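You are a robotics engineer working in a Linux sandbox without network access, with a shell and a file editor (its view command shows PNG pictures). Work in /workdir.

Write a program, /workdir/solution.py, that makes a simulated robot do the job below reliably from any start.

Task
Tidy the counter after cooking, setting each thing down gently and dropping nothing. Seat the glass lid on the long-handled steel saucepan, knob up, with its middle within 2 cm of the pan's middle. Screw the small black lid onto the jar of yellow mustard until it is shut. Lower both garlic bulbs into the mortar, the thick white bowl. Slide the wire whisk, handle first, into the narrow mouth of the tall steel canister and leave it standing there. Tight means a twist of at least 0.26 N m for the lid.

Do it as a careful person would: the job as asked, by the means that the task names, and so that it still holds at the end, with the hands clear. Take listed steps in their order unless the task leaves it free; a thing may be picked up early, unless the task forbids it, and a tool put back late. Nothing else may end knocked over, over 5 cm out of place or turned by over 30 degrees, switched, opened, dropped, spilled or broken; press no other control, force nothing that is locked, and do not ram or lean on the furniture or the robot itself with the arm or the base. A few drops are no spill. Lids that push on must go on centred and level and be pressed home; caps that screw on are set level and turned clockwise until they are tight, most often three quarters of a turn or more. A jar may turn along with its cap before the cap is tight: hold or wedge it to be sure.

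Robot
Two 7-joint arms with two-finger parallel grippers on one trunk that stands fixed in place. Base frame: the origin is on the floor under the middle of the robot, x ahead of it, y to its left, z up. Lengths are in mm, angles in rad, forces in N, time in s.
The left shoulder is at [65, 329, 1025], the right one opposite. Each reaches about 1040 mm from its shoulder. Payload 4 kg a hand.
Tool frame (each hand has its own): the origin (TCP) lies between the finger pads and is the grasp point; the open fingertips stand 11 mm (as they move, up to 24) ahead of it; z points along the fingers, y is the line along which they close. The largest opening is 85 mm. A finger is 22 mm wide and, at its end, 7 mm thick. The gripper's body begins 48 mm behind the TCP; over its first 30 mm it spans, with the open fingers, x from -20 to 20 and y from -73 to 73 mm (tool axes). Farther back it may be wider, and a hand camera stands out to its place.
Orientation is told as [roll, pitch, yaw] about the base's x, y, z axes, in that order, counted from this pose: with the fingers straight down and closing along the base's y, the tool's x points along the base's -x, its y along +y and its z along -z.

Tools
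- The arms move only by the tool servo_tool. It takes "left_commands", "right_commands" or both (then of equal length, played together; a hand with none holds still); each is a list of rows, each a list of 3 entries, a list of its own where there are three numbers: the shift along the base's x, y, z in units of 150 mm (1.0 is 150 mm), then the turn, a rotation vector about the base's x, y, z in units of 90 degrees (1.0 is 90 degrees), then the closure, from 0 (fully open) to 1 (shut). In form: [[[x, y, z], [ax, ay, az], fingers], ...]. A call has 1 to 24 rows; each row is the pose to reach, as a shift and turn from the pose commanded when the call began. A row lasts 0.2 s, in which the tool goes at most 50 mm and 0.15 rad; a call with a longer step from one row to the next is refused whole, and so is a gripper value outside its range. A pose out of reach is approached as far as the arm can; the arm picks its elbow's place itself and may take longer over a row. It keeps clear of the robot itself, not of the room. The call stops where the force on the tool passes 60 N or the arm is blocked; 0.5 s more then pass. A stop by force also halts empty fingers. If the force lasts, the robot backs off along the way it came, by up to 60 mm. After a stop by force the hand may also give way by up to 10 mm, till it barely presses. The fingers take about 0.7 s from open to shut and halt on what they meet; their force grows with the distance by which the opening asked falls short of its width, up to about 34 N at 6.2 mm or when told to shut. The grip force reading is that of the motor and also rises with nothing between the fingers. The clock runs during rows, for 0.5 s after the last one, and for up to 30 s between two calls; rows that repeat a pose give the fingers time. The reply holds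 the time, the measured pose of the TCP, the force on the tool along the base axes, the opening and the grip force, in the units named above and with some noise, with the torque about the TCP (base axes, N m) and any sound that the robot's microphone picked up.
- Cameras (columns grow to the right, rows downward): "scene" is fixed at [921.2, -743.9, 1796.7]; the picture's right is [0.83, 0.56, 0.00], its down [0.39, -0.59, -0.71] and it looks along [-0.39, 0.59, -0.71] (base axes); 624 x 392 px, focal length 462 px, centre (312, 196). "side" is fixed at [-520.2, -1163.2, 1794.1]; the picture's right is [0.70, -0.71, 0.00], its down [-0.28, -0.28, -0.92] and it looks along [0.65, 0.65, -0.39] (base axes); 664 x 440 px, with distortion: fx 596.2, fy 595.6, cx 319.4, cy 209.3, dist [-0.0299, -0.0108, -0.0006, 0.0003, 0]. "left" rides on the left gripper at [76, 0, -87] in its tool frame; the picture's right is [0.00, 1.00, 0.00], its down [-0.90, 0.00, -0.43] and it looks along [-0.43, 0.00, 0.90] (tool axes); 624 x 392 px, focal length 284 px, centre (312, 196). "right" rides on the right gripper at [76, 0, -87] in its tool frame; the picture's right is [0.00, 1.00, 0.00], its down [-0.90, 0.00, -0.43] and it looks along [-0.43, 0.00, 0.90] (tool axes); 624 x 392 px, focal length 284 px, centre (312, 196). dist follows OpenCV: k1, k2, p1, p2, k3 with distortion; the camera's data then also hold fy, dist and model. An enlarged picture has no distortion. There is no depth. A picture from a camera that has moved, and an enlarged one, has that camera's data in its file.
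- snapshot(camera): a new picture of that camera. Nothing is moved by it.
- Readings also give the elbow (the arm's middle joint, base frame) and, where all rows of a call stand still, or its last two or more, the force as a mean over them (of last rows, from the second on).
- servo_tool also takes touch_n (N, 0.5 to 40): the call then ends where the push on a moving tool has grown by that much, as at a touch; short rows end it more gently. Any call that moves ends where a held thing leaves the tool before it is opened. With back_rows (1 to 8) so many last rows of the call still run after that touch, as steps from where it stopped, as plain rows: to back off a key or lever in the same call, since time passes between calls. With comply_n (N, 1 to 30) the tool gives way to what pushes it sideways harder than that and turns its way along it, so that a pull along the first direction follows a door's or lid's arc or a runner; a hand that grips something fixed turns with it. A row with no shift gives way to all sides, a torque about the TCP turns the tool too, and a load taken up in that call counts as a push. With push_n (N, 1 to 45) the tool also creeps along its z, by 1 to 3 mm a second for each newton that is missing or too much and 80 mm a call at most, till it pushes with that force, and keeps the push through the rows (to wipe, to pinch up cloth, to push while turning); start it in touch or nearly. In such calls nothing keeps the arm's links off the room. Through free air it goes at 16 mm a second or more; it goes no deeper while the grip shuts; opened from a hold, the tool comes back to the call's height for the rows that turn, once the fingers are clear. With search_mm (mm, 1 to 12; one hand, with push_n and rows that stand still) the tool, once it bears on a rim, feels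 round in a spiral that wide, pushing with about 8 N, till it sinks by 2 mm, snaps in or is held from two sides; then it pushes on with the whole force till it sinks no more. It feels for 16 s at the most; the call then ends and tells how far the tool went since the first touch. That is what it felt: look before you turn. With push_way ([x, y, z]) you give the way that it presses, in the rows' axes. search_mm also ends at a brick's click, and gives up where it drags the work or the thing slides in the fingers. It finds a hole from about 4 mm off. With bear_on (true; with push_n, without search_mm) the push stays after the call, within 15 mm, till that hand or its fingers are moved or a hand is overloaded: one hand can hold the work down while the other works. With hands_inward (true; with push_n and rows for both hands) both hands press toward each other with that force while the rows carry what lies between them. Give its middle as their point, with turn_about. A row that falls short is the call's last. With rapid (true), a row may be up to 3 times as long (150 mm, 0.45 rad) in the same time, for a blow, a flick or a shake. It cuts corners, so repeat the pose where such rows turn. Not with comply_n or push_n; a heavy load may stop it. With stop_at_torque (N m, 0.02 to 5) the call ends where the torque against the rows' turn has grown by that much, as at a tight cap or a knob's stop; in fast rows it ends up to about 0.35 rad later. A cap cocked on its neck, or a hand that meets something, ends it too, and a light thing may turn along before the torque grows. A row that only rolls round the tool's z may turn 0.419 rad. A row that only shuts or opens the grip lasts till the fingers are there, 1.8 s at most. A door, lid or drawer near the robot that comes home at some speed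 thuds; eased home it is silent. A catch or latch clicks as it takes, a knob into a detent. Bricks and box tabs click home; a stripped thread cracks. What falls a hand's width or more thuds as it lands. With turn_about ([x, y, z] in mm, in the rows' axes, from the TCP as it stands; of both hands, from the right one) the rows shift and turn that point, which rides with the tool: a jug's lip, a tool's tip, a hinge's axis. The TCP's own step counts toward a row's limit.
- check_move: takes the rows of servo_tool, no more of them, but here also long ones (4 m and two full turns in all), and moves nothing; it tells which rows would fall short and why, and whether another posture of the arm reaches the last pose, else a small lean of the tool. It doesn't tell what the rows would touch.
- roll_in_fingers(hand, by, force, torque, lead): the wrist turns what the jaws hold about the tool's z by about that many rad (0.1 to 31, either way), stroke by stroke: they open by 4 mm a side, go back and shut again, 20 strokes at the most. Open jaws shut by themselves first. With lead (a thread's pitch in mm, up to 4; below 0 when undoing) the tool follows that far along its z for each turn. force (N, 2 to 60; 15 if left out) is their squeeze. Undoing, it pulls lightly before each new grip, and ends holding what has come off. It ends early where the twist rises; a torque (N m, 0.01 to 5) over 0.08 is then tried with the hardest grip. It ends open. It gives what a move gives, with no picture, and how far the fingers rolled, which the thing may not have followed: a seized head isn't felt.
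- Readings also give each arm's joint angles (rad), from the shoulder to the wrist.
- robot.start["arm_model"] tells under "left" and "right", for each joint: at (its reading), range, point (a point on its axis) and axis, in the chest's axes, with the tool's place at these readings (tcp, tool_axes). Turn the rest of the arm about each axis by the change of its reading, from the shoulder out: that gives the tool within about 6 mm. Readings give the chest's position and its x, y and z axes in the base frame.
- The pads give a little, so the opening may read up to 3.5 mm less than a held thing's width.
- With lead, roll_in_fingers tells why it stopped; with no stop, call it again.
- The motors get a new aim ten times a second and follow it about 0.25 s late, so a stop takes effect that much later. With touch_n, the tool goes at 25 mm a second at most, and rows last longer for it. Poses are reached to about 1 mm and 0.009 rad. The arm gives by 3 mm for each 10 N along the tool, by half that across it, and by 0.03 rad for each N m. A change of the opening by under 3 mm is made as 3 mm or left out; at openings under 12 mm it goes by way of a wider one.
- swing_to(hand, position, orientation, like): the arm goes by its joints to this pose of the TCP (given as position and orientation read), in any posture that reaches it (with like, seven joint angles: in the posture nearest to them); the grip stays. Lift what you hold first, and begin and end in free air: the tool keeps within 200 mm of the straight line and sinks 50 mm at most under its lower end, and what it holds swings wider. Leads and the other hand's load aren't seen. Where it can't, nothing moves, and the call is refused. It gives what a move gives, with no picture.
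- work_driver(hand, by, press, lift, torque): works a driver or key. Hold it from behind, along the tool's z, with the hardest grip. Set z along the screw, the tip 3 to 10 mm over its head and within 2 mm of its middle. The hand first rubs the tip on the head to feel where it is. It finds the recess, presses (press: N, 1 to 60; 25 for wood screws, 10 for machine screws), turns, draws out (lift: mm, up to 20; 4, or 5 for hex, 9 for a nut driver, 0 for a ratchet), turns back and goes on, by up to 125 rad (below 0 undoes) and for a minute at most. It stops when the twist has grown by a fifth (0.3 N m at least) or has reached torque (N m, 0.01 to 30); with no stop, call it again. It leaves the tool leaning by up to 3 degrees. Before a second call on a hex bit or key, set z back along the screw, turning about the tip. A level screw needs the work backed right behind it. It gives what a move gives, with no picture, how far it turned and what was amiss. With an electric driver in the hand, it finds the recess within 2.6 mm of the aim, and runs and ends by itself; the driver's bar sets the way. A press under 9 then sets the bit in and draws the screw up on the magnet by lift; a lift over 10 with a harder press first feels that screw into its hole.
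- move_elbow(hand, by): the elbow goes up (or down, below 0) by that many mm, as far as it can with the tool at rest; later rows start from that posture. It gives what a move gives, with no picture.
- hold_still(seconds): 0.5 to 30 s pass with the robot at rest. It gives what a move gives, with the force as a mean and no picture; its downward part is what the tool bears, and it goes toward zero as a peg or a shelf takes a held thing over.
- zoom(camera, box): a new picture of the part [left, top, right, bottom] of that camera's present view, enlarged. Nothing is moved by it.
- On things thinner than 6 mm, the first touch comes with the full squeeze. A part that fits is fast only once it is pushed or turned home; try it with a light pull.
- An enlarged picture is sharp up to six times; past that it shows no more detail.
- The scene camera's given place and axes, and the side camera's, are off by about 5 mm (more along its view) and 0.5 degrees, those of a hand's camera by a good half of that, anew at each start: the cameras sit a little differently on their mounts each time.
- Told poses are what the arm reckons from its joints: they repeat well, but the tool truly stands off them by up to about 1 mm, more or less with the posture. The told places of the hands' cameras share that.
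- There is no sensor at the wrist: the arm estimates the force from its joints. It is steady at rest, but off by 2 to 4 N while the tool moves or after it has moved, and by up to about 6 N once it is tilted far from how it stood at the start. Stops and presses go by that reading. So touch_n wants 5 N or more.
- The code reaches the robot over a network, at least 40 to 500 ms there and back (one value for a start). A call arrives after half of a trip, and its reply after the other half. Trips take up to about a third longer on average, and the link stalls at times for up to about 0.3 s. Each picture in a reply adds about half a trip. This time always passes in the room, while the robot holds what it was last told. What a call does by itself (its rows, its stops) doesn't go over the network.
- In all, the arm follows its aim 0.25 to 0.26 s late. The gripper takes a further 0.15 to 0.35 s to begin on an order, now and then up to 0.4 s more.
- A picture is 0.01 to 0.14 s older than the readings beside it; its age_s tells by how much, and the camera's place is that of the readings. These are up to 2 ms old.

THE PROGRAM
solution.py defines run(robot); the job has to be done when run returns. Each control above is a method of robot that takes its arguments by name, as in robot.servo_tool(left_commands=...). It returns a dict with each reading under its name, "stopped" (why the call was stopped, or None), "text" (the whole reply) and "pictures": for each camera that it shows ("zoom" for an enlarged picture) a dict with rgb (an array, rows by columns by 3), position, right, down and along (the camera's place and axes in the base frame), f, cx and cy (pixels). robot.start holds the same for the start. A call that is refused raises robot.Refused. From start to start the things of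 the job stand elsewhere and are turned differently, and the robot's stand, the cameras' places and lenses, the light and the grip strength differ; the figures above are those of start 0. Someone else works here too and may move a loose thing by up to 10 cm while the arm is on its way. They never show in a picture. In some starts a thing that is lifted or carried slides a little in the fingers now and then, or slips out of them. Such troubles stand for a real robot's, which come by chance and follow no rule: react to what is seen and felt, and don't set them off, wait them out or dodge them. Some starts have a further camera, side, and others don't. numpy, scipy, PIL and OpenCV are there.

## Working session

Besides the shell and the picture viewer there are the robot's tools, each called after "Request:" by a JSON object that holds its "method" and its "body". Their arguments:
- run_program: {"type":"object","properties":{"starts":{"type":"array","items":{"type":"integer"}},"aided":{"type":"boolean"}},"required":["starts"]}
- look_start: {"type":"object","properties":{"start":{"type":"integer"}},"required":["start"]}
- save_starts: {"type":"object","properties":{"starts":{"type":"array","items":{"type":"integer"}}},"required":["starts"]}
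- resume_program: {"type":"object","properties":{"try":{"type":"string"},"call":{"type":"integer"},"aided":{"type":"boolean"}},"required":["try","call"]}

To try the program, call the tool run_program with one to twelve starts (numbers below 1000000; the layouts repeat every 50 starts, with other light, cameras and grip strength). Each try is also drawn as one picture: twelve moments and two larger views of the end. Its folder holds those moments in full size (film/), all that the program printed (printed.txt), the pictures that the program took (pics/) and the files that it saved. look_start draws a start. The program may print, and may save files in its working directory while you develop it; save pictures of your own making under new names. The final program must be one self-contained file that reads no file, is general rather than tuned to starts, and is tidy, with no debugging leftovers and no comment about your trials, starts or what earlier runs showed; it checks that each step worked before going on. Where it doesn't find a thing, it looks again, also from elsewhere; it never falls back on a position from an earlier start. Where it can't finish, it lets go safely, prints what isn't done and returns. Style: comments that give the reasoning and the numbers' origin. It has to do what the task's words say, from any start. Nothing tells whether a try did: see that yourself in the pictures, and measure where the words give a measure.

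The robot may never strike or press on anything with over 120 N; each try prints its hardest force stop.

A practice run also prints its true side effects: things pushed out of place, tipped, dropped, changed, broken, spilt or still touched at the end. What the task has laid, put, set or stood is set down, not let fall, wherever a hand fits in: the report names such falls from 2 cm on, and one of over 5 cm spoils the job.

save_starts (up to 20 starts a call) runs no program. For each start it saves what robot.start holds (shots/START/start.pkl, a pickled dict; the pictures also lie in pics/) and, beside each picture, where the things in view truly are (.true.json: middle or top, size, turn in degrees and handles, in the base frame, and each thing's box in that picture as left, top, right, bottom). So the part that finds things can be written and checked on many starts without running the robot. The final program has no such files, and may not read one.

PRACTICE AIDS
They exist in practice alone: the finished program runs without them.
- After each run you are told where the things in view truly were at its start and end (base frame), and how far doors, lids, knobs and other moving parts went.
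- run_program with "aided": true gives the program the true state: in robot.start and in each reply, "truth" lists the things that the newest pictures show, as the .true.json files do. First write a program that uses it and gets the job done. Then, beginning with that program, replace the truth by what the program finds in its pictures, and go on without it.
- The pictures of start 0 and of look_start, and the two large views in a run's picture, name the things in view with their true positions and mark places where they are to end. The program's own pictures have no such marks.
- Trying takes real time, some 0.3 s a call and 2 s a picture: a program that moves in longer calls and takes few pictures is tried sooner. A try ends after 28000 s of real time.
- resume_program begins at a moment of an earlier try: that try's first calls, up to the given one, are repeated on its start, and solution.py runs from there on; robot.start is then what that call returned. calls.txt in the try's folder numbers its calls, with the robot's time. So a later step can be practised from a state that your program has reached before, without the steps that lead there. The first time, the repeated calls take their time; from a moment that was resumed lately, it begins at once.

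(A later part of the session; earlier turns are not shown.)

Request:
{"method": "run_program", "body": {"starts": [20,21,22,23,24,25,26,27,28,29], "aided": false}}

```text
start 20: the program ran to its end; ended at 585 s after 240 calls; force stops 0; side effects: none; picture: runs/028_start20/film.png
truly, at the start (base frame, mm): saucepan lid middle [540.0, 310.0, 944.0], turned -90.0 degrees; saucepan middle [720.0, 303.0, 964.0], turned 90.0 degrees; mustard jar middle [569.0, 176.0, 958.0], turned -2.0 degrees; garlic bulb middle [637.0, -56.0, 937.0], turned 148.0 degrees; mortar middle [784.0, 27.0, 960.0], turned -96.0 degrees; garlic bulb middle [629.0, 64.0, 937.0], turned -78.0 degrees; whisk middle [648.0, -123.0, 932.0], turned 101.0 degrees; steel canister middle [498.0, -345.0, 1005.0], turned 0.0 degrees; lid middle [500.0, 110.0, 921.0], turned -90.0 degrees; toaster browning dial middle [672.0, -340.0, 953.0], turned to 100.0 degrees (shut 0.0, open 250.0); sponge middle [600.0, -520.0, 931.0]; toaster cancel button middle [675.0, -280.0, 953.0], slid to -0.0 (shut 0.0, open 2.0); toaster lever middle [781.0, -310.0, 1041.0], slid to -0.0 (shut 0.0, open 76.0)
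truly, at the end (base frame, mm): saucepan lid middle [720.0, 221.0, 1030.0], turned -96.0 degrees; saucepan middle [720.0, 303.0, 964.0], turned 90.0 degrees; mustard jar middle [569.0, 176.0, 958.0], turned -2.0 degrees; garlic bulb middle [811.0, 18.0, 967.0], turned 162.0 degrees; mortar middle [784.0, 27.0, 960.0], turned -96.0 degrees; garlic bulb middle [767.0, 29.0, 967.0], turned -72.0 degrees; whisk middle [495.0, -347.0, 1066.0], turned -133.0 degrees; steel canister middle [498.0, -345.0, 1005.0], turned 0.0 degrees; lid middle [569.0, 176.0, 998.0], turned 99.0 degrees; sponge middle [600.0, -520.0, 931.0]; toaster browning dial middle [672.0, -340.0, 953.0], turned to 100.0 degrees (shut 0.0, open 250.0); toaster cancel button middle [675.0, -280.0, 953.0], slid to -0.0 (shut 0.0, open 2.0); toaster lever middle [781.0, -310.0, 1041.0], slid to -0.0 (shut 0.0, open 76.0)
truly, parts that move: toaster browning dial turns from 0 (shut) to 250 (open) degrees: 100 at the start, 100 to 100 on the way, 100 at the end; toaster cancel button slides from 0 (shut) to 2 (open) mm: -0 at the start, -0 to -0 on the way, -0 at the end; toaster lever slides from 0 (shut) to 76 (open) mm: -0 at the start, -0 to -0 on the way, -0 at the end; top counter drawer slides from 0 (shut) to 495 (open) mm: 0 at the start, 0 to 0 on the way, 0 at the end; second counter drawer slides from 0 (shut) to 495 (open) mm: 0 at the start, 0 to 0 on the way, 0 at the end
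All done.

start 21: the program ran to its end; ended at 721 s after 301 calls; force stops 0; side effects: none; picture: runs/028_start21/film.png
truly, at the start (base frame, mm): saucepan lid middle [640.0, 310.0, 944.0], turned -90.0 degrees; saucepan middle [820.0, 303.0, 964.0], turned 90.0 degrees; mustard jar middle [700.0, 140.0, 958.0], turned -90.0 degrees; garlic bulb middle [622.0, 11.0, 937.0], turned -57.0 degrees; mortar middle [848.0, 41.0, 960.0], turned 1.0 degrees; garlic bulb middle [712.0, 67.0, 937.0], turned -14.0 degrees; whisk middle [748.0, -123.0, 932.0], turned 101.0 degrees; steel canister middle [601.0, -314.0, 1005.0], turned 178.0 degrees; lid middle [600.0, 110.0, 921.0], turned -90.0 degrees; sponge middle [700.0, -520.0, 931.0]; toaster browning dial middle [772.0, -340.0, 953.0], turned to 100.0 degrees (shut 0.0, open 250.0); toaster cancel button middle [775.0, -280.0, 953.0], slid to -0.0 (shut 0.0, open 2.0)
truly, at the end (base frame, mm): saucepan lid middle [818.0, 220.0, 1031.0], turned -94.0 degrees; saucepan middle [819.0, 303.0, 964.0], turned 90.0 degrees; mustard jar middle [701.0, 139.0, 958.0], turned -88.0 degrees; garlic bulb middle [880.0, 32.0, 967.0], turned -51.0 degrees; mortar middle [848.0, 41.0, 960.0], turned 1.0 degrees; garlic bulb middle [834.0, 33.0, 972.0], turned -50.0 degrees; whisk middle [601.0, -318.0, 1066.0], turned -142.0 degrees; steel canister middle [601.0, -314.0, 1005.0], turned 178.0 degrees
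truly, parts that move: toaster browning dial turns from 0 (shut) to 250 (open) degrees: 100 at the start, 100 to 100 on the way, 100 at the end; toaster cancel button slides from 0 (shut) to 2 (open) mm: -0 at the start, -0 to -0 on the way, -0 at the end; toaster lever slides from 0 (shut) to 76 (open) mm: -0 at the start, -0 to -0 on the way, -0 at the end; top counter drawer slides from 0 (shut) to 495 (open) mm: 0 at the start, 0 to 0 on the way, 0 at the end; second counter drawer slides from 0 (shut) to 495 (open) mm: 0 at the start, 0 to 0 on the way, 0 at the end
Trying again: the whisk has slid toward the fingertips.
All done.

start 22: the program ran to its end; ended at 808 s after 420 calls; force stops 0; side effects: none; picture: runs/028_start22/film.png
truly, at the start (base frame, mm): saucepan lid middle [640.0, 360.0, 944.0], turned -90.0 degrees; saucepan middle [820.0, 353.0, 964.0], turned 90.0 degrees; mustard jar middle [758.0, 132.0, 958.0], turned -95.0 degrees; garlic bulb middle [583.0, 21.0, 937.0], turned 6.0 degrees; mortar middle [905.0, 65.0, 960.0], turned -150.0 degrees; garlic bulb middle [720.0, 36.0, 937.0], turned 14.0 degrees; whisk middle [748.0, -73.0, 932.0], turned 101.0 degrees; steel canister middle [602.0, -302.0, 1005.0], turned 163.0 degrees; lid middle [600.0, 160.0, 921.0], turned -90.0 degrees; sponge middle [700.0, -470.0, 931.0]; toaster browning dial middle [772.0, -290.0, 953.0], turned to 100.0 degrees (shut 0.0, open 250.0)
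truly, at the end (base frame, mm): saucepan lid middle [818.0, 269.0, 1031.0], turned -101.0 degrees; saucepan middle [820.0, 353.0, 964.0], turned 90.0 degrees; mustard jar middle [758.0, 132.0, 958.0], turned -94.0 degrees; garlic bulb middle [937.0, 55.0, 970.0], turned 24.0 degrees; mortar middle [905.0, 65.0, 960.0], turned -150.0 degrees; garlic bulb middle [896.0, 73.0, 972.0], turned 19.0 degrees; whisk middle [602.0, -303.0, 1066.0], turned -143.0 degrees; steel canister middle [602.0, -302.0, 1005.0], turned 163.0 degrees; sponge middle [700.0, -470.0, 931.0]
truly, parts that move: toaster browning dial turns from 0 (shut) to 250 (open) degrees: 100 at the start, 100 to 100 on the way, 100 at the end; toaster cancel button slides from 0 (shut) to 2 (open) mm: -0 at the start, -0 to -0 on the way, -0 at the end; toaster lever slides from 0 (shut) to 76 (open) mm: -0 at the start, -0 to -0 on the way, -0 at the end; top counter drawer slides from 0 (shut) to 495 (open) mm: 0 at the start, 0 to 0 on the way, 0 at the end; second counter drawer slides from 0 (shut) to 495 (open) mm: 0 at the start, 0 to 0 on the way, 0 at the end
Trying again: the left hand did not get there: stopped in row 9 (left hand): the held thing left the tool; the commanded pose is now the measured one.
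Trying again: the garlic is not to be seen.
Trying again: the garlic is not to be seen.
Trying again: the garlic is not to be seen.
Trying again: the garlic is not to be seen.
All done.

start 23: the program ran to its end; ended at 618 s after 262 calls; force stops 0; side effects: none; picture: runs/028_start23/film.png
truly, at the start (base frame, mm): saucepan lid middle [540.0, 310.0, 944.0], turned -90.0 degrees; saucepan middle [720.0, 303.0, 964.0], turned 90.0 degrees; mustard jar middle [618.0, -49.0, 958.0], turned -35.0 degrees; garlic bulb middle [472.0, -25.0, 937.0], turned 100.0 degrees; mortar middle [760.0, 10.0, 960.0], turned -90.0 degrees; garlic bulb middle [573.0, 83.0, 937.0], turned 135.0 degrees; whisk middle [648.0, -123.0, 932.0], turned 101.0 degrees; steel canister middle [485.0, -235.0, 1005.0], turned 82.0 degrees; lid middle [500.0, 110.0, 921.0], turned -90.0 degrees; toaster browning dial middle [672.0, -340.0, 953.0], turned to 100.0 degrees (shut 0.0, open 250.0); sponge middle [600.0, -520.0, 931.0]; toaster cancel button middle [675.0, -280.0, 953.0], slid to -0.0 (shut 0.0, open 2.0); toaster lever middle [781.0, -310.0, 1041.0], slid to -0.0 (shut 0.0, open 76.0)
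truly, at the end (base frame, mm): saucepan lid middle [719.0, 219.0, 1031.0], turned -94.0 degrees; saucepan middle [720.0, 303.0, 964.0], turned 90.0 degrees; mustard jar middle [618.0, -48.0, 958.0], turned -35.0 degrees; garlic bulb middle [746.0, 15.0, 967.0], turned 114.0 degrees; mortar middle [760.0, 10.0, 960.0], turned -90.0 degrees; garlic bulb middle [790.0, 0.0, 967.0], turned 142.0 degrees; whisk middle [482.0, -233.0, 1066.0], turned -127.0 degrees; steel canister middle [485.0, -235.0, 1005.0], turned 82.0 degrees; sponge middle [600.0, -520.0, 931.0]; toaster browning dial middle [672.0, -340.0, 953.0], turned to 100.0 degrees (shut 0.0, open 250.0); toaster cancel button middle [675.0, -280.0, 953.0], slid to -0.0 (shut 0.0, open 2.0); toaster lever middle [781.0, -310.0, 1041.0], slid to -0.0 (shut 0.0, open 76.0)
truly, parts that move: toaster browning dial turns from 0 (shut) to 250 (open) degrees: 100 at the start, 100 to 100 on the way, 100 at the end; toaster cancel button slides from 0 (shut) to 2 (open) mm: -0 at the start, -0 to -0 on the way, -0 at the end; toaster lever slides from 0 (shut) to 76 (open) mm: -0 at the start, -0 to -0 on the way, -0 at the end; top counter drawer slides from 0 (shut) to 495 (open) mm: 0 at the start, 0 to 0 on the way, 0 at the end; second counter drawer slides from 0 (shut) to 495 (open) mm: 0 at the start, 0 to 0 on the way, 0 at the end
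All done.

start 24: the program ran to its end; ended at 472 s after 234 calls; force stops 0; side effects: none; picture: runs/028_start24/film.png
truly, at the start (base frame, mm): saucepan lid middle [590.0, 310.0, 944.0], turned -90.0 degrees; saucepan middle [770.0, 303.0, 964.0], turned 90.0 degrees; mustard jar middle [650.0, 140.0, 958.0], turned -90.0 degrees; garlic bulb middle [639.0, -44.0, 937.0], turned 100.0 degrees; mortar middle [885.0, -2.0, 960.0], turned 12.0 degrees; garlic bulb middle [578.0, 33.0, 937.0], turned 167.0 degrees; whisk middle [698.0, -123.0, 932.0], turned 101.0 degrees; steel canister middle [573.0, -298.0, 1005.0], turned -114.0 degrees; lid middle [550.0, 110.0, 921.0], turned -90.0 degrees; sponge middle [650.0, -520.0, 931.0]; toaster browning dial middle [722.0, -340.0, 953.0], turned to 100.0 degrees (shut 0.0, open 250.0)
truly, at the end (base frame, mm): saucepan lid middle [771.0, 222.0, 1031.0], turned -97.0 degrees; saucepan middle [770.0, 303.0, 964.0], turned 90.0 degrees; mustard jar middle [650.0, 139.0, 958.0], turned -91.0 degrees; garlic bulb middle [915.0, 10.0, 969.0], turned 97.0 degrees; mortar middle [885.0, -2.0, 960.0], turned 12.0 degrees; garlic bulb middle [871.0, -2.0, 971.0], turned 165.0 degrees; whisk middle [572.0, -300.0, 1066.0], turned -137.0 degrees; steel canister middle [573.0, -298.0, 1005.0], turned -114.0 degrees; sponge middle [650.0, -520.0, 931.0]; toaster browning dial middle [722.0, -340.0, 953.0], turned to 100.0 degrees (shut 0.0, open 250.0)
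truly, parts that move: toaster browning dial turns from 0 (shut) to 250 (open) degrees: 100 at the start, 100 to 100 on the way, 100 at the end; toaster cancel button slides from 0 (shut) to 2 (open) mm: -0 at the start, -0 to -0 on the way, -0 at the end; toaster lever slides from 0 (shut) to 76 (open) mm: -0 at the start, -0 to -0 on the way, -0 at the end; top counter drawer slides from 0 (shut) to 495 (open) mm: 0 at the start, 0 to 0 on the way, 0 at the end; second counter drawer slides from 0 (shut) to 495 (open) mm: 0 at the start, 0 to 0 on the way, 0 at the end
All done.

start 25: the program ran to its end; ended at 461 s after 226 calls; force stops 0; side effects: none; picture: runs/028_start25/film.png
truly, at the start (base frame, mm): saucepan lid middle [590.0, 260.0, 944.0], turned -90.0 degrees; saucepan middle [770.0, 253.0, 964.0], turned 90.0 degrees; mustard jar middle [622.0, 51.0, 958.0], turned -173.0 degrees; garlic bulb middle [547.0, -92.0, 937.0], turned -171.0 degrees; mortar middle [875.0, -27.0, 960.0], turned 14.0 degrees; garlic bulb middle [690.0, -45.0, 937.0], turned 155.0 degrees; whisk middle [698.0, -173.0, 932.0], turned 101.0 degrees; steel canister middle [546.0, -364.0, 1005.0], turned 32.0 degrees; lid middle [550.0, 60.0, 921.0], turned -90.0 degrees; toaster cancel button middle [725.0, -330.0, 953.0], slid to -0.0 (shut 0.0, open 2.0); toaster browning dial middle [722.0, -390.0, 953.0], turned to 100.0 degrees (shut 0.0, open 250.0); sponge middle [650.0, -570.0, 931.0]
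truly, at the end (base frame, mm): saucepan lid middle [770.0, 170.0, 1030.0], turned -95.0 degrees; saucepan middle [770.0, 253.0, 964.0], turned 90.0 degrees; mustard jar middle [622.0, 51.0, 958.0], turned -172.0 degrees; garlic bulb middle [861.0, -39.0, 969.0], turned -177.0 degrees; mortar middle [875.0, -27.0, 960.0], turned 14.0 degrees; garlic bulb middle [906.0, -22.0, 967.0], turned 149.0 degrees; whisk middle [546.0, -364.0, 1066.0], turned -143.0 degrees; steel canister middle [546.0, -364.0, 1005.0], turned 32.0 degrees; toaster browning dial middle [722.0, -390.0, 953.0], turned to 100.0 degrees (shut 0.0, open 250.0); sponge middle [650.0, -570.0, 931.0]
truly, parts that move: toaster cancel button slides from 0 (shut) to 2 (open) mm: -0 at the start, -0 to -0 on the way, -0 at the end; toaster browning dial turns from 0 (shut) to 250 (open) degrees: 100 at the start, 100 to 100 on the way, 100 at the end; toaster lever slides from 0 (shut) to 76 (open) mm: -0 at the start, -0 to -0 on the way, -0 at the end; top counter drawer slides from 0 (shut) to 495 (open) mm: 0 at the start, 0 to 0 on the way, 0 at the end; second counter drawer slides from 0 (shut) to 495 (open) mm: 0 at the start, 0 to 0 on the way, 0 at the end
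All done.

start 26: the program ran to its end; ended at 510 s after 230 calls; force stops 0; side effects: none; picture: runs/028_start26/film.png
truly, at the start (base frame, mm): saucepan lid middle [590.0, 360.0, 944.0], turned -90.0 degrees; saucepan middle [770.0, 353.0, 964.0], turned 90.0 degrees; mustard jar middle [633.0, 172.0, 958.0], turned -97.0 degrees; garlic bulb middle [574.0, 83.0, 937.0], turned -107.0 degrees; mortar middle [825.0, 59.0, 960.0], turned -50.0 degrees; garlic bulb middle [661.0, 8.0, 937.0], turned -41.0 degrees; whisk middle [698.0, -73.0, 932.0], turned 101.0 degrees; steel canister middle [595.0, -329.0, 1005.0], turned -79.0 degrees; lid middle [550.0, 160.0, 921.0], turned -90.0 degrees; sponge middle [650.0, -470.0, 931.0]; toaster browning dial middle [722.0, -290.0, 953.0], turned to 100.0 degrees (shut 0.0, open 250.0); toaster cancel button middle [725.0, -230.0, 953.0], slid to -0.0 (shut 0.0, open 2.0)
truly, at the end (base frame, mm): saucepan lid middle [769.0, 270.0, 1030.0], turned -98.0 degrees; saucepan middle [770.0, 353.0, 964.0], turned 90.0 degrees; mustard jar middle [633.0, 171.0, 958.0], turned -98.0 degrees; garlic bulb middle [803.0, 62.0, 967.0], turned -108.0 degrees; mortar middle [825.0, 59.0, 960.0], turned -50.0 degrees; garlic bulb middle [851.0, 55.0, 967.0], turned -31.0 degrees; whisk middle [594.0, -324.0, 1066.0], turned -142.0 degrees; steel canister middle [595.0, -329.0, 1005.0], turned -79.0 degrees; sponge middle [650.0, -470.0, 931.0]; lid middle [633.0, 171.0, 998.0], turned 49.0 degrees
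truly, parts that move: toaster browning dial turns from 0 (shut) to 250 (open) degrees: 100 at the start, 100 to 100 on the way, 100 at the end; toaster cancel button slides from 0 (shut) to 2 (open) mm: -0 at the start, -0 to -0 on the way, -0 at the end; toaster lever slides from 0 (shut) to 76 (open) mm: -0 at the start, -0 to -0 on the way, -0 at the end; top counter drawer slides from 0 (shut) to 495 (open) mm: 0 at the start, 0 to 0 on the way, 0 at the end; second counter drawer slides from 0 (shut) to 495 (open) mm: 0 at the start, 0 to 0 on the way, 0 at the end
All done.

start 27: the program ran to its end; ended at 608 s after 255 calls; force stops 0; side effects: none; picture: runs/028_start27/film.png
truly, at the start (base frame, mm): saucepan lid middle [640.0, 360.0, 944.0], turned -90.0 degrees; saucepan middle [820.0, 353.0, 964.0], turned 90.0 degrees; mustard jar middle [735.0, 2.0, 958.0], turned -111.0 degrees; garlic bulb middle [679.0, 165.0, 937.0], turned -12.0 degrees; mortar middle [860.0, 60.0, 960.0], turned -90.0 degrees; garlic bulb middle [606.0, 58.0, 937.0], turned -8.0 degrees; whisk middle [748.0, -73.0, 932.0], turned 101.0 degrees; steel canister middle [606.0, -273.0, 1005.0], turned -94.0 degrees; lid middle [600.0, 160.0, 921.0], turned -90.0 degrees; sponge middle [700.0, -470.0, 931.0]; toaster browning dial middle [772.0, -290.0, 953.0], turned to 100.0 degrees (shut 0.0, open 250.0)
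truly, at the end (base frame, mm): saucepan lid middle [819.0, 269.0, 1031.0], turned -90.0 degrees; saucepan middle [820.0, 353.0, 964.0], turned 90.0 degrees; mustard jar middle [735.0, 2.0, 958.0], turned -112.0 degrees; garlic bulb middle [847.0, 66.0, 967.0], turned -5.0 degrees; mortar middle [860.0, 60.0, 960.0], turned -90.0 degrees; garlic bulb middle [892.0, 49.0, 967.0], turned 1.0 degrees; whisk middle [608.0, -274.0, 1066.0], turned -149.0 degrees; steel canister middle [606.0, -273.0, 1005.0], turned -94.0 degrees; sponge middle [700.0, -470.0, 931.0]
truly, parts that move: toaster browning dial turns from 0 (shut) to 250 (open) degrees: 100 at the start, 100 to 100 on the way, 100 at the end; toaster cancel button slides from 0 (shut) to 2 (open) mm: -0 at the start, -0 to -0 on the way, -0 at the end; toaster lever slides from 0 (shut) to 76 (open) mm: -0 at the start, -0 to -0 on the way, -0 at the end; top counter drawer slides from 0 (shut) to 495 (open) mm: 0 at the start, 0 to 0 on the way, 0 at the end; second counter drawer slides from 0 (shut) to 495 (open) mm: 0 at the start, 0 to 0 on the way, 0 at the end
All done.

start 28: the program ran to its end; ended at 481 s after 238 calls; force stops 0; side effects: none; picture: runs/028_start28/film.png
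truly, at the start (base frame, mm): saucepan lid middle [640.0, 360.0, 944.0], turned -90.0 degrees; saucepan middle [820.0, 353.0, 964.0], turned 90.0 degrees; mustard jar middle [658.0, 228.0, 958.0], turned -180.0 degrees; garlic bulb middle [600.0, 63.0, 937.0], turned -24.0 degrees; mortar middle [860.0, 60.0, 960.0], turned -90.0 degrees; garlic bulb middle [743.0, 96.0, 937.0], turned -70.0 degrees; whisk middle [748.0, -73.0, 932.0], turned 101.0 degrees; steel canister middle [587.0, -307.0, 1005.0], turned -117.0 degrees; lid middle [600.0, 160.0, 921.0], turned -90.0 degrees; sponge middle [700.0, -470.0, 931.0]; toaster browning dial middle [772.0, -290.0, 953.0], turned to 100.0 degrees (shut 0.0, open 250.0)
truly, at the end (base frame, mm): saucepan lid middle [821.0, 271.0, 1031.0], turned -97.0 degrees; saucepan middle [820.0, 353.0, 964.0], turned 90.0 degrees; mustard jar middle [658.0, 228.0, 958.0], turned 180.0 degrees; garlic bulb middle [889.0, 52.0, 967.0], turned -13.0 degrees; mortar middle [860.0, 60.0, 960.0], turned -90.0 degrees; garlic bulb middle [844.0, 67.0, 971.0], turned -70.0 degrees; whisk middle [595.0, -312.0, 1066.0], turned -142.0 degrees; steel canister middle [587.0, -307.0, 1005.0], turned -117.0 degrees; lid middle [658.0, 228.0, 998.0], turned 87.0 degrees; sponge middle [700.0, -470.0, 931.0]
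truly, parts that move: toaster browning dial turns from 0 (shut) to 250 (open) degrees: 100 at the start, 100 to 100 on the way, 100 at the end; toaster cancel button slides from 0 (shut) to 2 (open) mm: -0 at the start, -0 to -0 on the way, -0 at the end; toaster lever slides from 0 (shut) to 76 (open) mm: -0 at the start, -0 to -0 on the way, -0 at the end; top counter drawer slides from 0 (shut) to 495 (open) mm: 0 at the start, 0 to 0 on the way, 0 at the end; second counter drawer slides from 0 (shut) to 495 (open) mm: 0 at the start, 0 to 0 on the way, 0 at the end
All done.

start 29: the program ran to its end; ended at 747 s after 403 calls; force stops 0; side effects: none; picture: runs/028_start29/film.png
truly, at the start (base frame, mm): saucepan lid middle [590.0, 310.0, 944.0], turned -90.0 degrees; saucepan middle [770.0, 303.0, 964.0], turned 90.0 degrees; mustard jar middle [628.0, 132.0, 958.0], turned 19.0 degrees; garlic bulb middle [556.0, -33.0, 937.0], turned -54.0 degrees; mortar middle [824.0, 17.0, 960.0], turned 177.0 degrees; garlic bulb middle [668.0, -48.0, 937.0], turned -18.0 degrees; whisk middle [698.0, -123.0, 932.0], turned 101.0 degrees; steel canister middle [648.0, -333.0, 1005.0], turned -6.0 degrees; lid middle [550.0, 110.0, 921.0], turned -90.0 degrees; sponge middle [650.0, -520.0, 931.0]; toaster browning dial middle [722.0, -340.0, 953.0], turned to 100.0 degrees (shut 0.0, open 250.0); toaster cancel button middle [725.0, -280.0, 953.0], slid to -0.0 (shut 0.0, open 2.0)
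truly, at the end (base frame, mm): saucepan lid middle [771.0, 221.0, 1031.0], turned -97.0 degrees; saucepan middle [770.0, 303.0, 964.0], turned 90.0 degrees; mustard jar middle [629.0, 130.0, 958.0], turned 17.0 degrees; garlic bulb middle [857.0, 8.0, 967.0], turned -37.0 degrees; mortar middle [824.0, 17.0, 960.0], turned 177.0 degrees; garlic bulb middle [817.0, 28.0, 967.0], turned -5.0 degrees; whisk middle [646.0, -333.0, 1066.0], turned -153.0 degrees; steel canister middle [648.0, -333.0, 1005.0], turned -6.0 degrees; sponge middle [650.0, -520.0, 931.0]; toaster browning dial middle [722.0, -340.0, 953.0], turned to 100.0 degrees (shut 0.0, open 250.0)
truly, parts that move: toaster browning dial turns from 0 (shut) to 250 (open) degrees: 100 at the start, 100 to 100 on the way, 100 at the end; toaster cancel button slides from 0 (shut) to 2 (open) mm: -0 at the start, -0 to -0 on the way, -0 at the end; toaster lever slides from 0 (shut) to 76 (open) mm: -0 at the start, -0 to -0 on the way, -0 at the end; top counter drawer slides from 0 (shut) to 495 (open) mm: 0 at the start, 0 to 0 on the way, 0 at the end; second counter drawer slides from 0 (shut) to 495 (open) mm: 0 at the start, 0 to 0 on the way, 0 at the end
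Trying again: the black lid does not go over the jar's neck.
All done.
```

View /workdir/runs/028_start29/film.png

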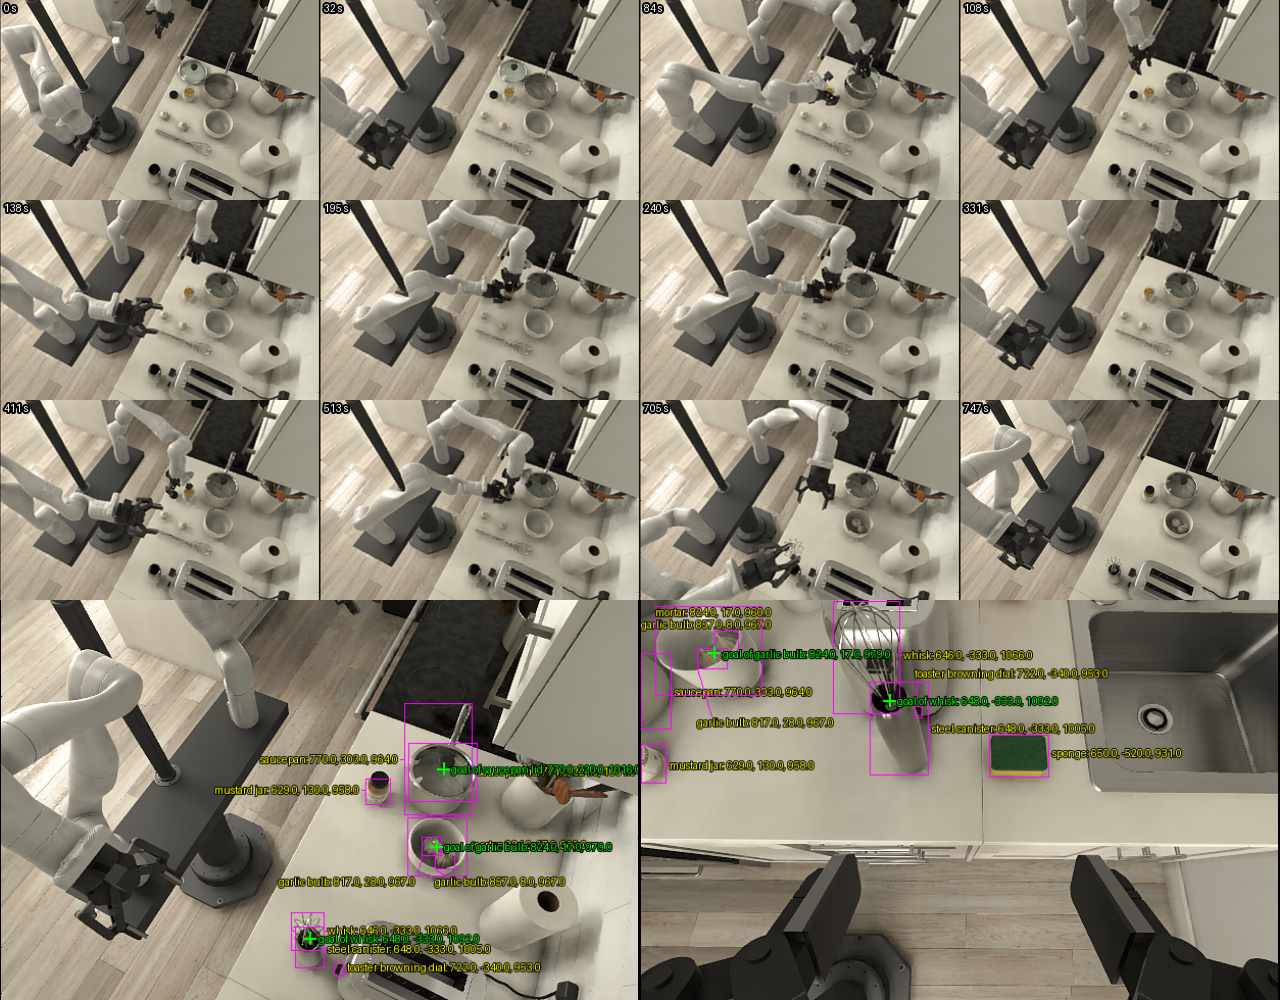

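```bash
cd /workdir; ls runs/028_start29 runs/028_start29/film; head -c 1500 runs/028_start29/calls.txt; echo; grep -c . runs/028_start29/calls.txt; grep -n roll runs/028_start29/calls.txt | cut -c1-300
```

```text
runs/028_start29:
calls.txt
film
film.png
pics
printed.txt
solution.py

runs/028_start29/film:
00_0s.png
01_32s.png
02_84s.png
03_108s.png
04_138s.png
05_195s.png
06_240s.png
07_331s.png
08_411s.png
09_513s.png
10_705s.png
11_747s.png
1 9.4 s swing_to
2 18.8 s swing_to
3 21.6 s servo_tool
4 22.6 s hold_still
5 22.6 s snapshot
6 26.1 s servo_tool
7 27.1 s hold_still
8 27.1 s snapshot
9 31.7 s servo_tool
10 32.4 s servo_tool
11 36.2 s servo_tool
12 37.3 s hold_still
13 37.3 s snapshot
14 40.5 s servo_tool
15 41.6 s hold_still
16 41.6 s snapshot
17 57.6 s servo_tool
18 58.4 s servo_tool
19 61.9 s servo_tool
20 63.1 s servo_tool
21 64.1 s hold_still
22 64.2 s snapshot
23 66.0 s servo_tool
24 67.0 s hold_still
25 67.0 s snapshot
26 68.4 s servo_tool
27 70.8 s servo_tool
28 72.6 s servo_tool
29 74.4 s servo_tool
30 78.6 s servo_tool
31 83.8 s servo_tool
32 84.8 s hold_still
33 84.8 s snapshot
34 86.1 s hold_still
35 86.1 s snapshot
36 86.2 s snapshot
37 89.2 s servo_tool
38 92.9 s servo_tool
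39 94.1 s servo_tool
40 96.3 s servo_tool
41 97.3 s hold_still
42 97.3 s snapshot
43 102.6 s servo_tool
44 103.4 s servo_tool
45 106.0 s servo_tool
46 107.0 s hold_still
47 107.1 s snapshot
48 108.5 s hold_still
49 108.5 s snapshot
50 116.8 s swing_to
51 119.8 s servo_tool
52 121.0 s servo_tool
53 122.1 s hold_still
54 122.1 s snapshot
55 123.8 s servo_tool
56 124.8 s hold_still
57 124.9 s snapshot
58 126.2 s servo_tool
59 128.6 s servo_tool
60 130.4 s servo_tool
61 132.2 s servo_tool
62 137.6 s servo_tool
63 139.3 s servo_tool
64 144.6 s servo_tool
65 145.5 s servo_tool
66 146.6 s hold_still
67 146.6 s snapshot
68 148.3 s servo_tool
69 149.4 s hold_still
70 149.4 s snapshot
71 150.7 s servo_tool
72 153.1 s servo_tool
73 154
403
268:268 487.0 s roll_in_fingers
271:271 499.2 s roll_in_fingers
274:274 512.1 s roll_in_fingers
277:277 532.5 s roll_in_fingers
```

```bash
cd /workdir && awk '$1>=72 && $1<=110 || $1>=170 && $1<=290 {printf "%s:%s:%s ", $1,$2,substr($4,1,4)}' runs/028_start29/calls.txt; echo; ls runs/028_start29/pics | grep png | tr '\n' ' '
```

```text
72:153.1:serv 73:154.7:serv 74:155.5:serv 75:156.5:hold 76:156.6:snap 77:159.2:serv 78:162.6:serv 79:164.3:serv 80:165.4:hold 81:165.4:snap 82:166.9:serv 83:167.9:hold 84:168.0:snap 85:169.5:serv 86:171.5:serv 87:172.6:serv 88:173.8:serv 89:175.9:serv 90:177.1:serv 91:178.2:serv 92:180.4:serv 93:181.6:serv 94:182.7:serv 95:184.7:serv 96:186.0:serv 97:187.1:serv 98:189.0:serv 99:190.2:serv 100:191.3:serv 101:193.4:serv 102:194.6:serv 103:195.7:serv 104:198.0:serv 105:199.2:serv 106:200.3:serv 107:202.6:serv 108:203.8:serv 109:204.9:serv 110:207.0:serv 170:297.2:serv 171:298.3:serv 172:299.5:serv 173:301.5:serv 174:302.7:serv 175:303.8:serv 176:306.0:serv 177:307.1:serv 178:308.9:serv 179:311.7:serv 180:312.4:serv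 181:314.0:serv 182:315.9:serv 183:317.0:hold 184:318.1:serv 185:323.3:serv 186:329.4:swin 187:330.6:serv 188:335.5:serv 189:341.1:serv 190:342.2:serv 191:343.8:serv 192:349.1:serv 193:350.3:serv 194:351.3:hold 195:354.1:serv 196:355.2:hold 197:355.2:snap 198:358.4:serv 199:359.5:hold 200:359.5:snap 201:363.7:serv 202:364.5:serv 203:368.7:serv 204:369.7:hold 205:369.8:snap 206:373.0:serv 207:374.0:hold 208:374.1:snap 209:389.4:serv 210:390.1:serv 211:394.1:serv 212:395.2:hold 213:395.2:snap 214:396.6:hold 215:396.7:snap 216:404.8:swin 217:407.4:serv 218:408.6:serv 219:409.6:hold 220:409.6:snap 221:411.3:serv 222:412.4:hold 223:412.4:snap 224:413.7:serv 225:416.1:serv 226:417.8:serv 227:419.5:serv 228:424.9:serv 229:426.6:serv 230:431.8:serv 231:432.8:serv 232:433.8:hold 233:433.9:snap 234:435.7:serv 235:436.7:hold 236:436.8:snap 237:438.1:serv 238:440.4:serv 239:442.1:serv 240:442.9:serv 241:443.9:hold 242:444.0:snap 243:446.6:serv 244:449.5:serv 245:451.3:serv 246:452.3:hold 247:452.4:snap 248:453.9:serv 249:454.9:hold 250:455.0:snap 251:456.4:serv 252:458.2:serv 253:459.4:serv 254:460.6:serv 255:462.6:serv 256:463.8:serv 257:464.9:serv 258:467.2:serv 259:468.3:serv 260:469.5:serv 261:471.4:serv 262:472.6:serv 263:473.7:serv 264:476.4:serv 265:477.6:serv 266:478.4:serv 267:479.5:serv 268:487.0:roll 269:487.7:serv 270:491.7:serv 271:499.2:roll 272:500.4:serv 273:504.6:serv 274:512.1:roll 275:513.4:serv 276:517.3:serv 277:532.5:roll 278:533.7:serv 279:535.3:serv 280:536.3:hold 281:536.4:snap 282:538.0:serv 283:540.9:serv 284:541.7:serv 285:542.8:serv 286:544.8:serv 287:549.0:serv 288:550.3:serv 289:555.5:serv 290:561.6:swin 
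000_left.png 000_right.png 000_scene.png 000_side.png 007_left.png 011_left.png 018_right.png 021_right.png 029_left.png 032_left.png 043_right.png 045_left.png 046_right.png 054_left.png 060_left.png 063_left.png 069_left.png 073_left.png 086_right.png 089_right.png 096_right.png 102_right.png 105_right.png 232_left.png 235_left.png 241_right.png 244_right.png 250_left.png 252_left.png 257_left.png 261_left.png 272_right.png 275_right.png 281_right.png 286_right.png 289_right.png 323_right.png 337_left.png 340_left.png 344_left.png 347_left.png 354_left.png 356_left.png 365_left.png 367_left.png 369_left.png 373_left.png 376_left.png 383_left.png 385_left.png 394_left.png 396_left.png 403_right.png 407_right.png 414_right.png 417_right.png 423_left.png 426_left.png 430_left.png 432_left.png 436_left.png 443_left.png 
```

```bash
cd /workdir && python3 - <<'E'
import cv2,numpy as np
d='runs/028_start29/pics/'
fs=['096_right','102_right','105_right','281_right','286_right','289_right']
ims=[cv2.resize(cv2.imread(d+f+'.png')[0:260,162:462],None,fx=2,fy=2,interpolation=cv2.INTER_CUBIC) for f in fs]
for im,f in zip(ims,fs): cv2.putText(im,f,(4,14),0,0.5,(0,255,255))
cv2.imwrite('/tmp/m1.png',np.vstack([np.hstack(ims[:3]),np.hstack(ims[3:])]))
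E
awk '$1>=85 && $1<=178 {d=$2-p; p=$2; if (($1-86)%3==0) printf "%.1f ", d}' runs/028_start29/calls.txt; echo; for r in 027_start57 027_start64; do grep 'seat_cap>feel' runs/$r/log.txt | cut -c1-140; done
```

```text
2.0 2.1 2.2 2.0 1.9 2.1 2.3 2.3 2.1 2.3 2.2 2.0 2.4 2.0 2.3 2.4 1.9 2.5 2.1 2.2 2.5 2.1 2.0 2.3 2.1 2.3 2.3 2.0 2.1 2.0 2.2 
88 t184 L servo close_jar>seat_cap>feel>creep [677.3 193.0 1024.3 65.8 1.9 -1.3] w50.4 F[0 1 0] q[0.3 0.8 0.3 0.7 -0.2 1.6 -1.3] STOP stoppe
91 t189 L servo close_jar>seat_cap>feel>creep [679.2 189.2 1024.6 66.3 1.9 -1.3] w50.4 F[-0 0 1] q[0.3 0.8 0.3 0.7 -0.2 1.6 -1.3] STOP stopp
94 t194 L servo close_jar>seat_cap>feel>creep [678.0 190.7 1024.6 66.3 1.9 -1.2] w50.4 F[0 1 1] q[0.3 0.8 0.3 0.7 -0.2 1.6 -1.3] STOP stoppe
97 t199 L servo close_jar>seat_cap>feel>creep [678.9 187.6 1024.6 66.3 1.9 -1.2] w50.4 F[-1 1 -0] q[0.3 0.8 0.3 0.6 -0.2 1.6 -1.3] STOP stop
100 t203 L servo close_jar>seat_cap>feel>creep [679.7 190.5 1024.5 65.8 1.9 -1.2] w50.4 F[-0 1 0] q[0.3 0.8 0.3 0.6 -0.2 1.6 -1.3] STOP stop
103 t209 L servo close_jar>seat_cap>feel>creep [676.0 189.5 1017.3 66.2 1.6 -0.8] w50.4 F[0 1 0] q[0.3 0.8 0.3 0.7 -0.2 1.6 -1.3] STOP stopp
89 t205 L servo close_jar>seat_cap>feel>creep [616.8 62.6 1024.2 65.9 -2.0 -2.5] w50.8 F[1 0 1] q[0.5 0.8 0.2 0.8 -0.2 1.5 -1.5] STOP stoppe
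92 t210 L servo close_jar>seat_cap>feel>creep [618.3 58.7 1025.0 66.0 -2.1 -2.2] w50.8 F[0 0 0] q[0.5 0.8 0.2 0.8 -0.2 1.6 -1.5] STOP stoppe
95 t216 L servo close_jar>seat_cap>feel>creep [618.5 59.5 1024.2 66.0 -2.1 -2.2] w50.8 F[1 1 2] q[0.5 0.8 0.2 0.8 -0.2 1.6 -1.5] STOP stoppe
98 t221 L servo close_jar>seat_cap>feel>creep [618.4 57.0 1025.3 66.0 -2.0 -2.1] w50.8 F[2 -0 3] q[0.5 0.8 0.2 0.8 -0.2 1.6 -1.5] STOP stopp
101 t227 L servo close_jar>seat_cap>feel>creep [619.2 60.5 1023.7 66.0 -2.4 -2.4] w50.8 F[0 -1 1] q[0.5 0.8 0.2 0.8 -0.2 1.6 -1.5] STOP stop
104 t232 L servo close_jar>seat_cap>feel>creep [616.8 57.8 1025.3 65.9 -2.2 -1.9] w50.8 F[1 3 2] q[0.5 0.8 0.2 0.8 -0.2 1.6 -1.5] STOP stopp
107 t237 L servo close_jar>seat_cap>feel>creep [619.9 56.8 1025.0 66.0 -2.1 -1.9] w50.8 F[0 1 3] q[0.5 0.8 0.2 0.7 -0.2 1.6 -1.5] STOP stopp
110 t243 L servo close_jar>seat_cap>feel>creep [617.6 61.2 1024.1 65.9 -2.0 -2.3] w50.8 F[-1 1 1] q[0.5 0.8 0.2 0.8 -0.2 1.6 -1.5] STOP stop
113 t248 L servo close_jar>seat_cap>feel>creep [616.4 56.5 1025.2 65.9 -2.0 -2.2] w50.8 F[-1 0 1] q[0.5 0.8 0.2 0.8 -0.2 1.6 -1.5] STOP stop
116 t254 L servo close_jar>seat_cap>feel>creep [619.7 59.4 1018.2 66.0 -2.0 -1.8] w50.8 F[0 2 1] q[0.5 0.8 0.2 0.8 -0.2 1.6 -1.5] STOP stopp
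```

View /tmp/m1.png

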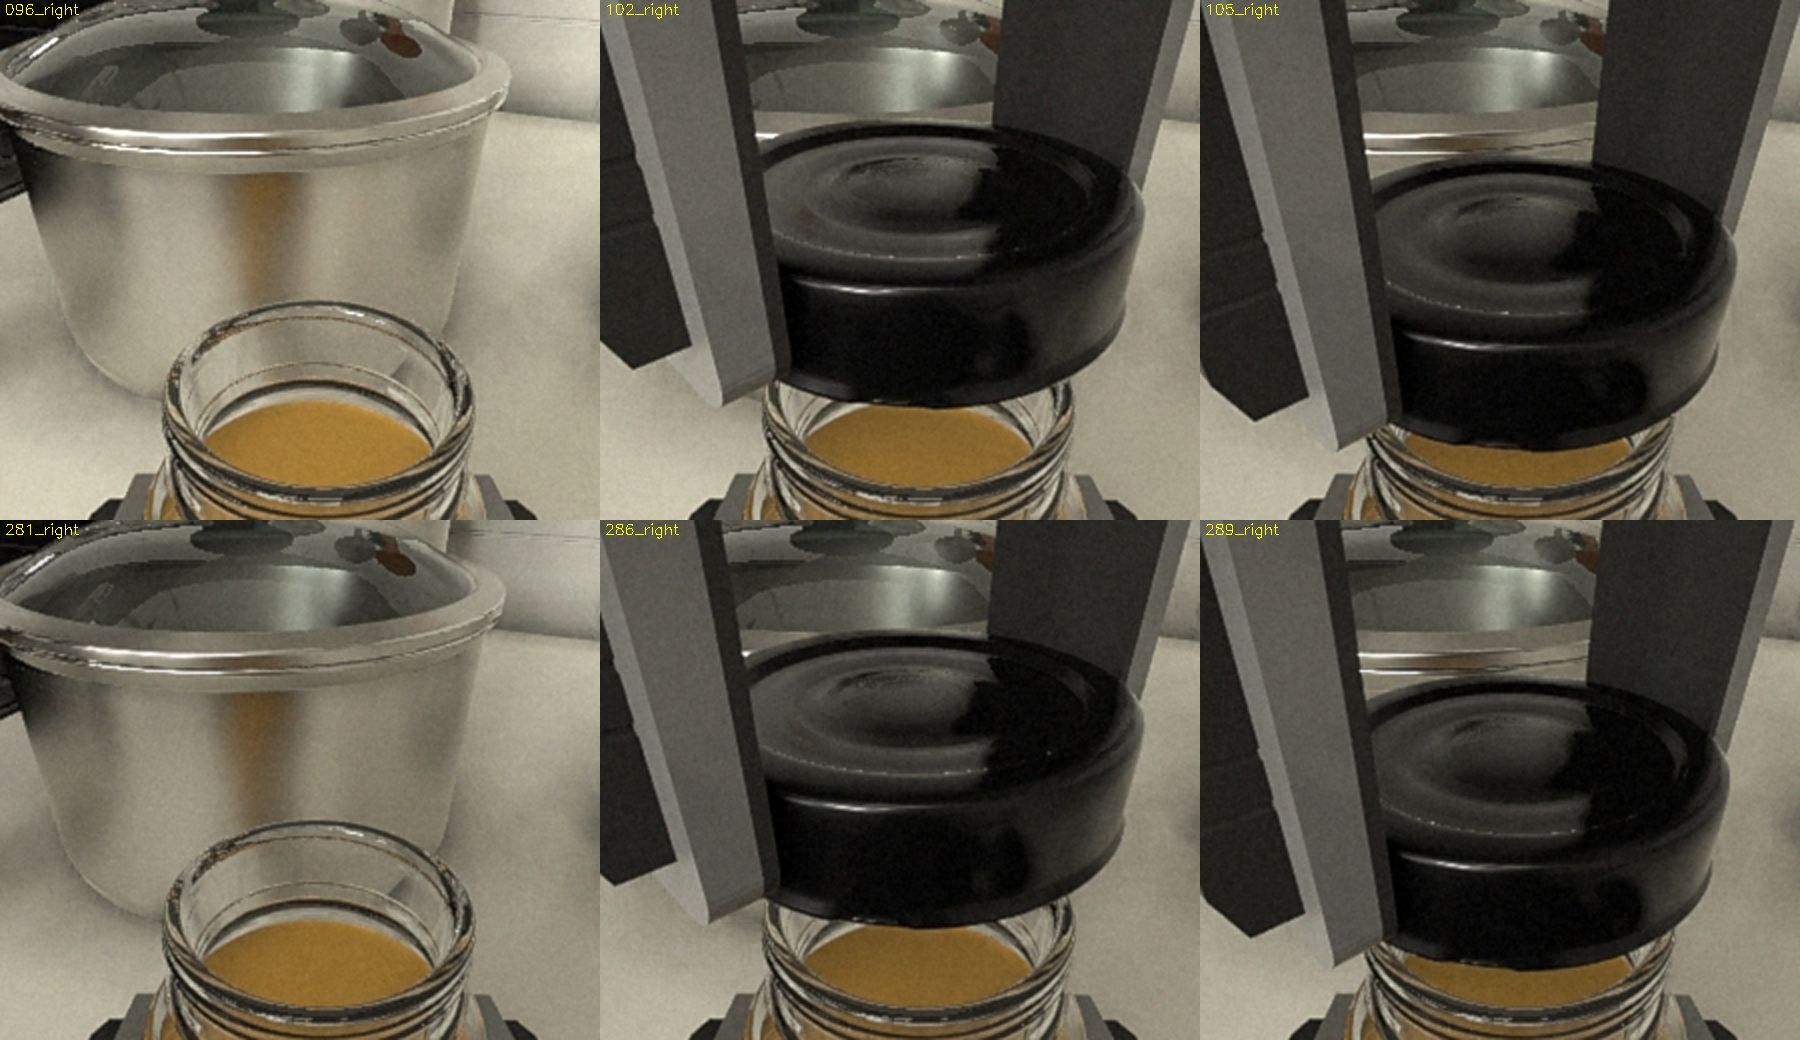

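```bash
cd /workdir && cat > dev/caps.py <<'E'
import cv2,numpy as np,glob,sys,os
ims=[]
for d in sorted(glob.glob(f'/workdir/runs/{sys.argv[1]}_start*'),key=lambda d:int(d.split('start')[1])):
    calls=[l.split() for l in open(d+'/calls.txt')]
    pics=sorted((f for f in glob.glob(d+'/pics/*.png') if not os.path.basename(f).startswith('000')),key=lambda f:int(os.path.basename(f).split('_')[0]))
    rolls=[i for i,c in enumerate(calls) if c[3]=='roll_in_fingers']
    if not rolls: print(d,'no rolls'); continue
    n=sum(c[3]=='snapshot' for c in calls[:rolls[-1]])
    print(os.path.basename(d),[round(float(calls[i][1])-float(calls[i-1][1]),1) for i in rolls],os.path.basename(pics[n]))
    im=cv2.resize(cv2.imread(pics[n])[90:330,192:432],None,fx=1.5,fy=1.5,interpolation=cv2.INTER_CUBIC)
    cv2.putText(im,os.path.basename(d),(4,14),0,0.5,(0,255,255)); ims.append(im)
while len(ims)%5: ims.append(ims[0]*0)
cv2.imwrite('/tmp/m1.png',np.vstack([np.hstack(ims[i:i+5]) for i in range(0,len(ims),5)]))
E
python3 dev/caps.py 028
```

```text
028_start20 [7.9, 8.2, 8.2, 15.4] 147_right.png
028_start21 [7.9, 8.5, 8.2, 7.9, 13.2] 150_right.png
028_start22 [7.5, 7.5, 7.8, 14.9] 187_right.png
028_start23 [8.1, 7.8, 8.1, 15.7] 175_right.png
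028_start24 [7.5, 7.5, 7.8, 15.4] 138_right.png
028_start25 [7.3, 7.2, 7.9, 15.4] 132_right.png
028_start26 [7.9, 7.4, 7.7, 15.3] 137_right.png
028_start27 [8.2, 7.8, 8.1, 15.9] 167_right.png
028_start28 [7.5, 7.3, 7.8, 15.4] 145_right.png
028_start29 [7.5, 7.5, 7.5, 15.2] 323_right.png
```

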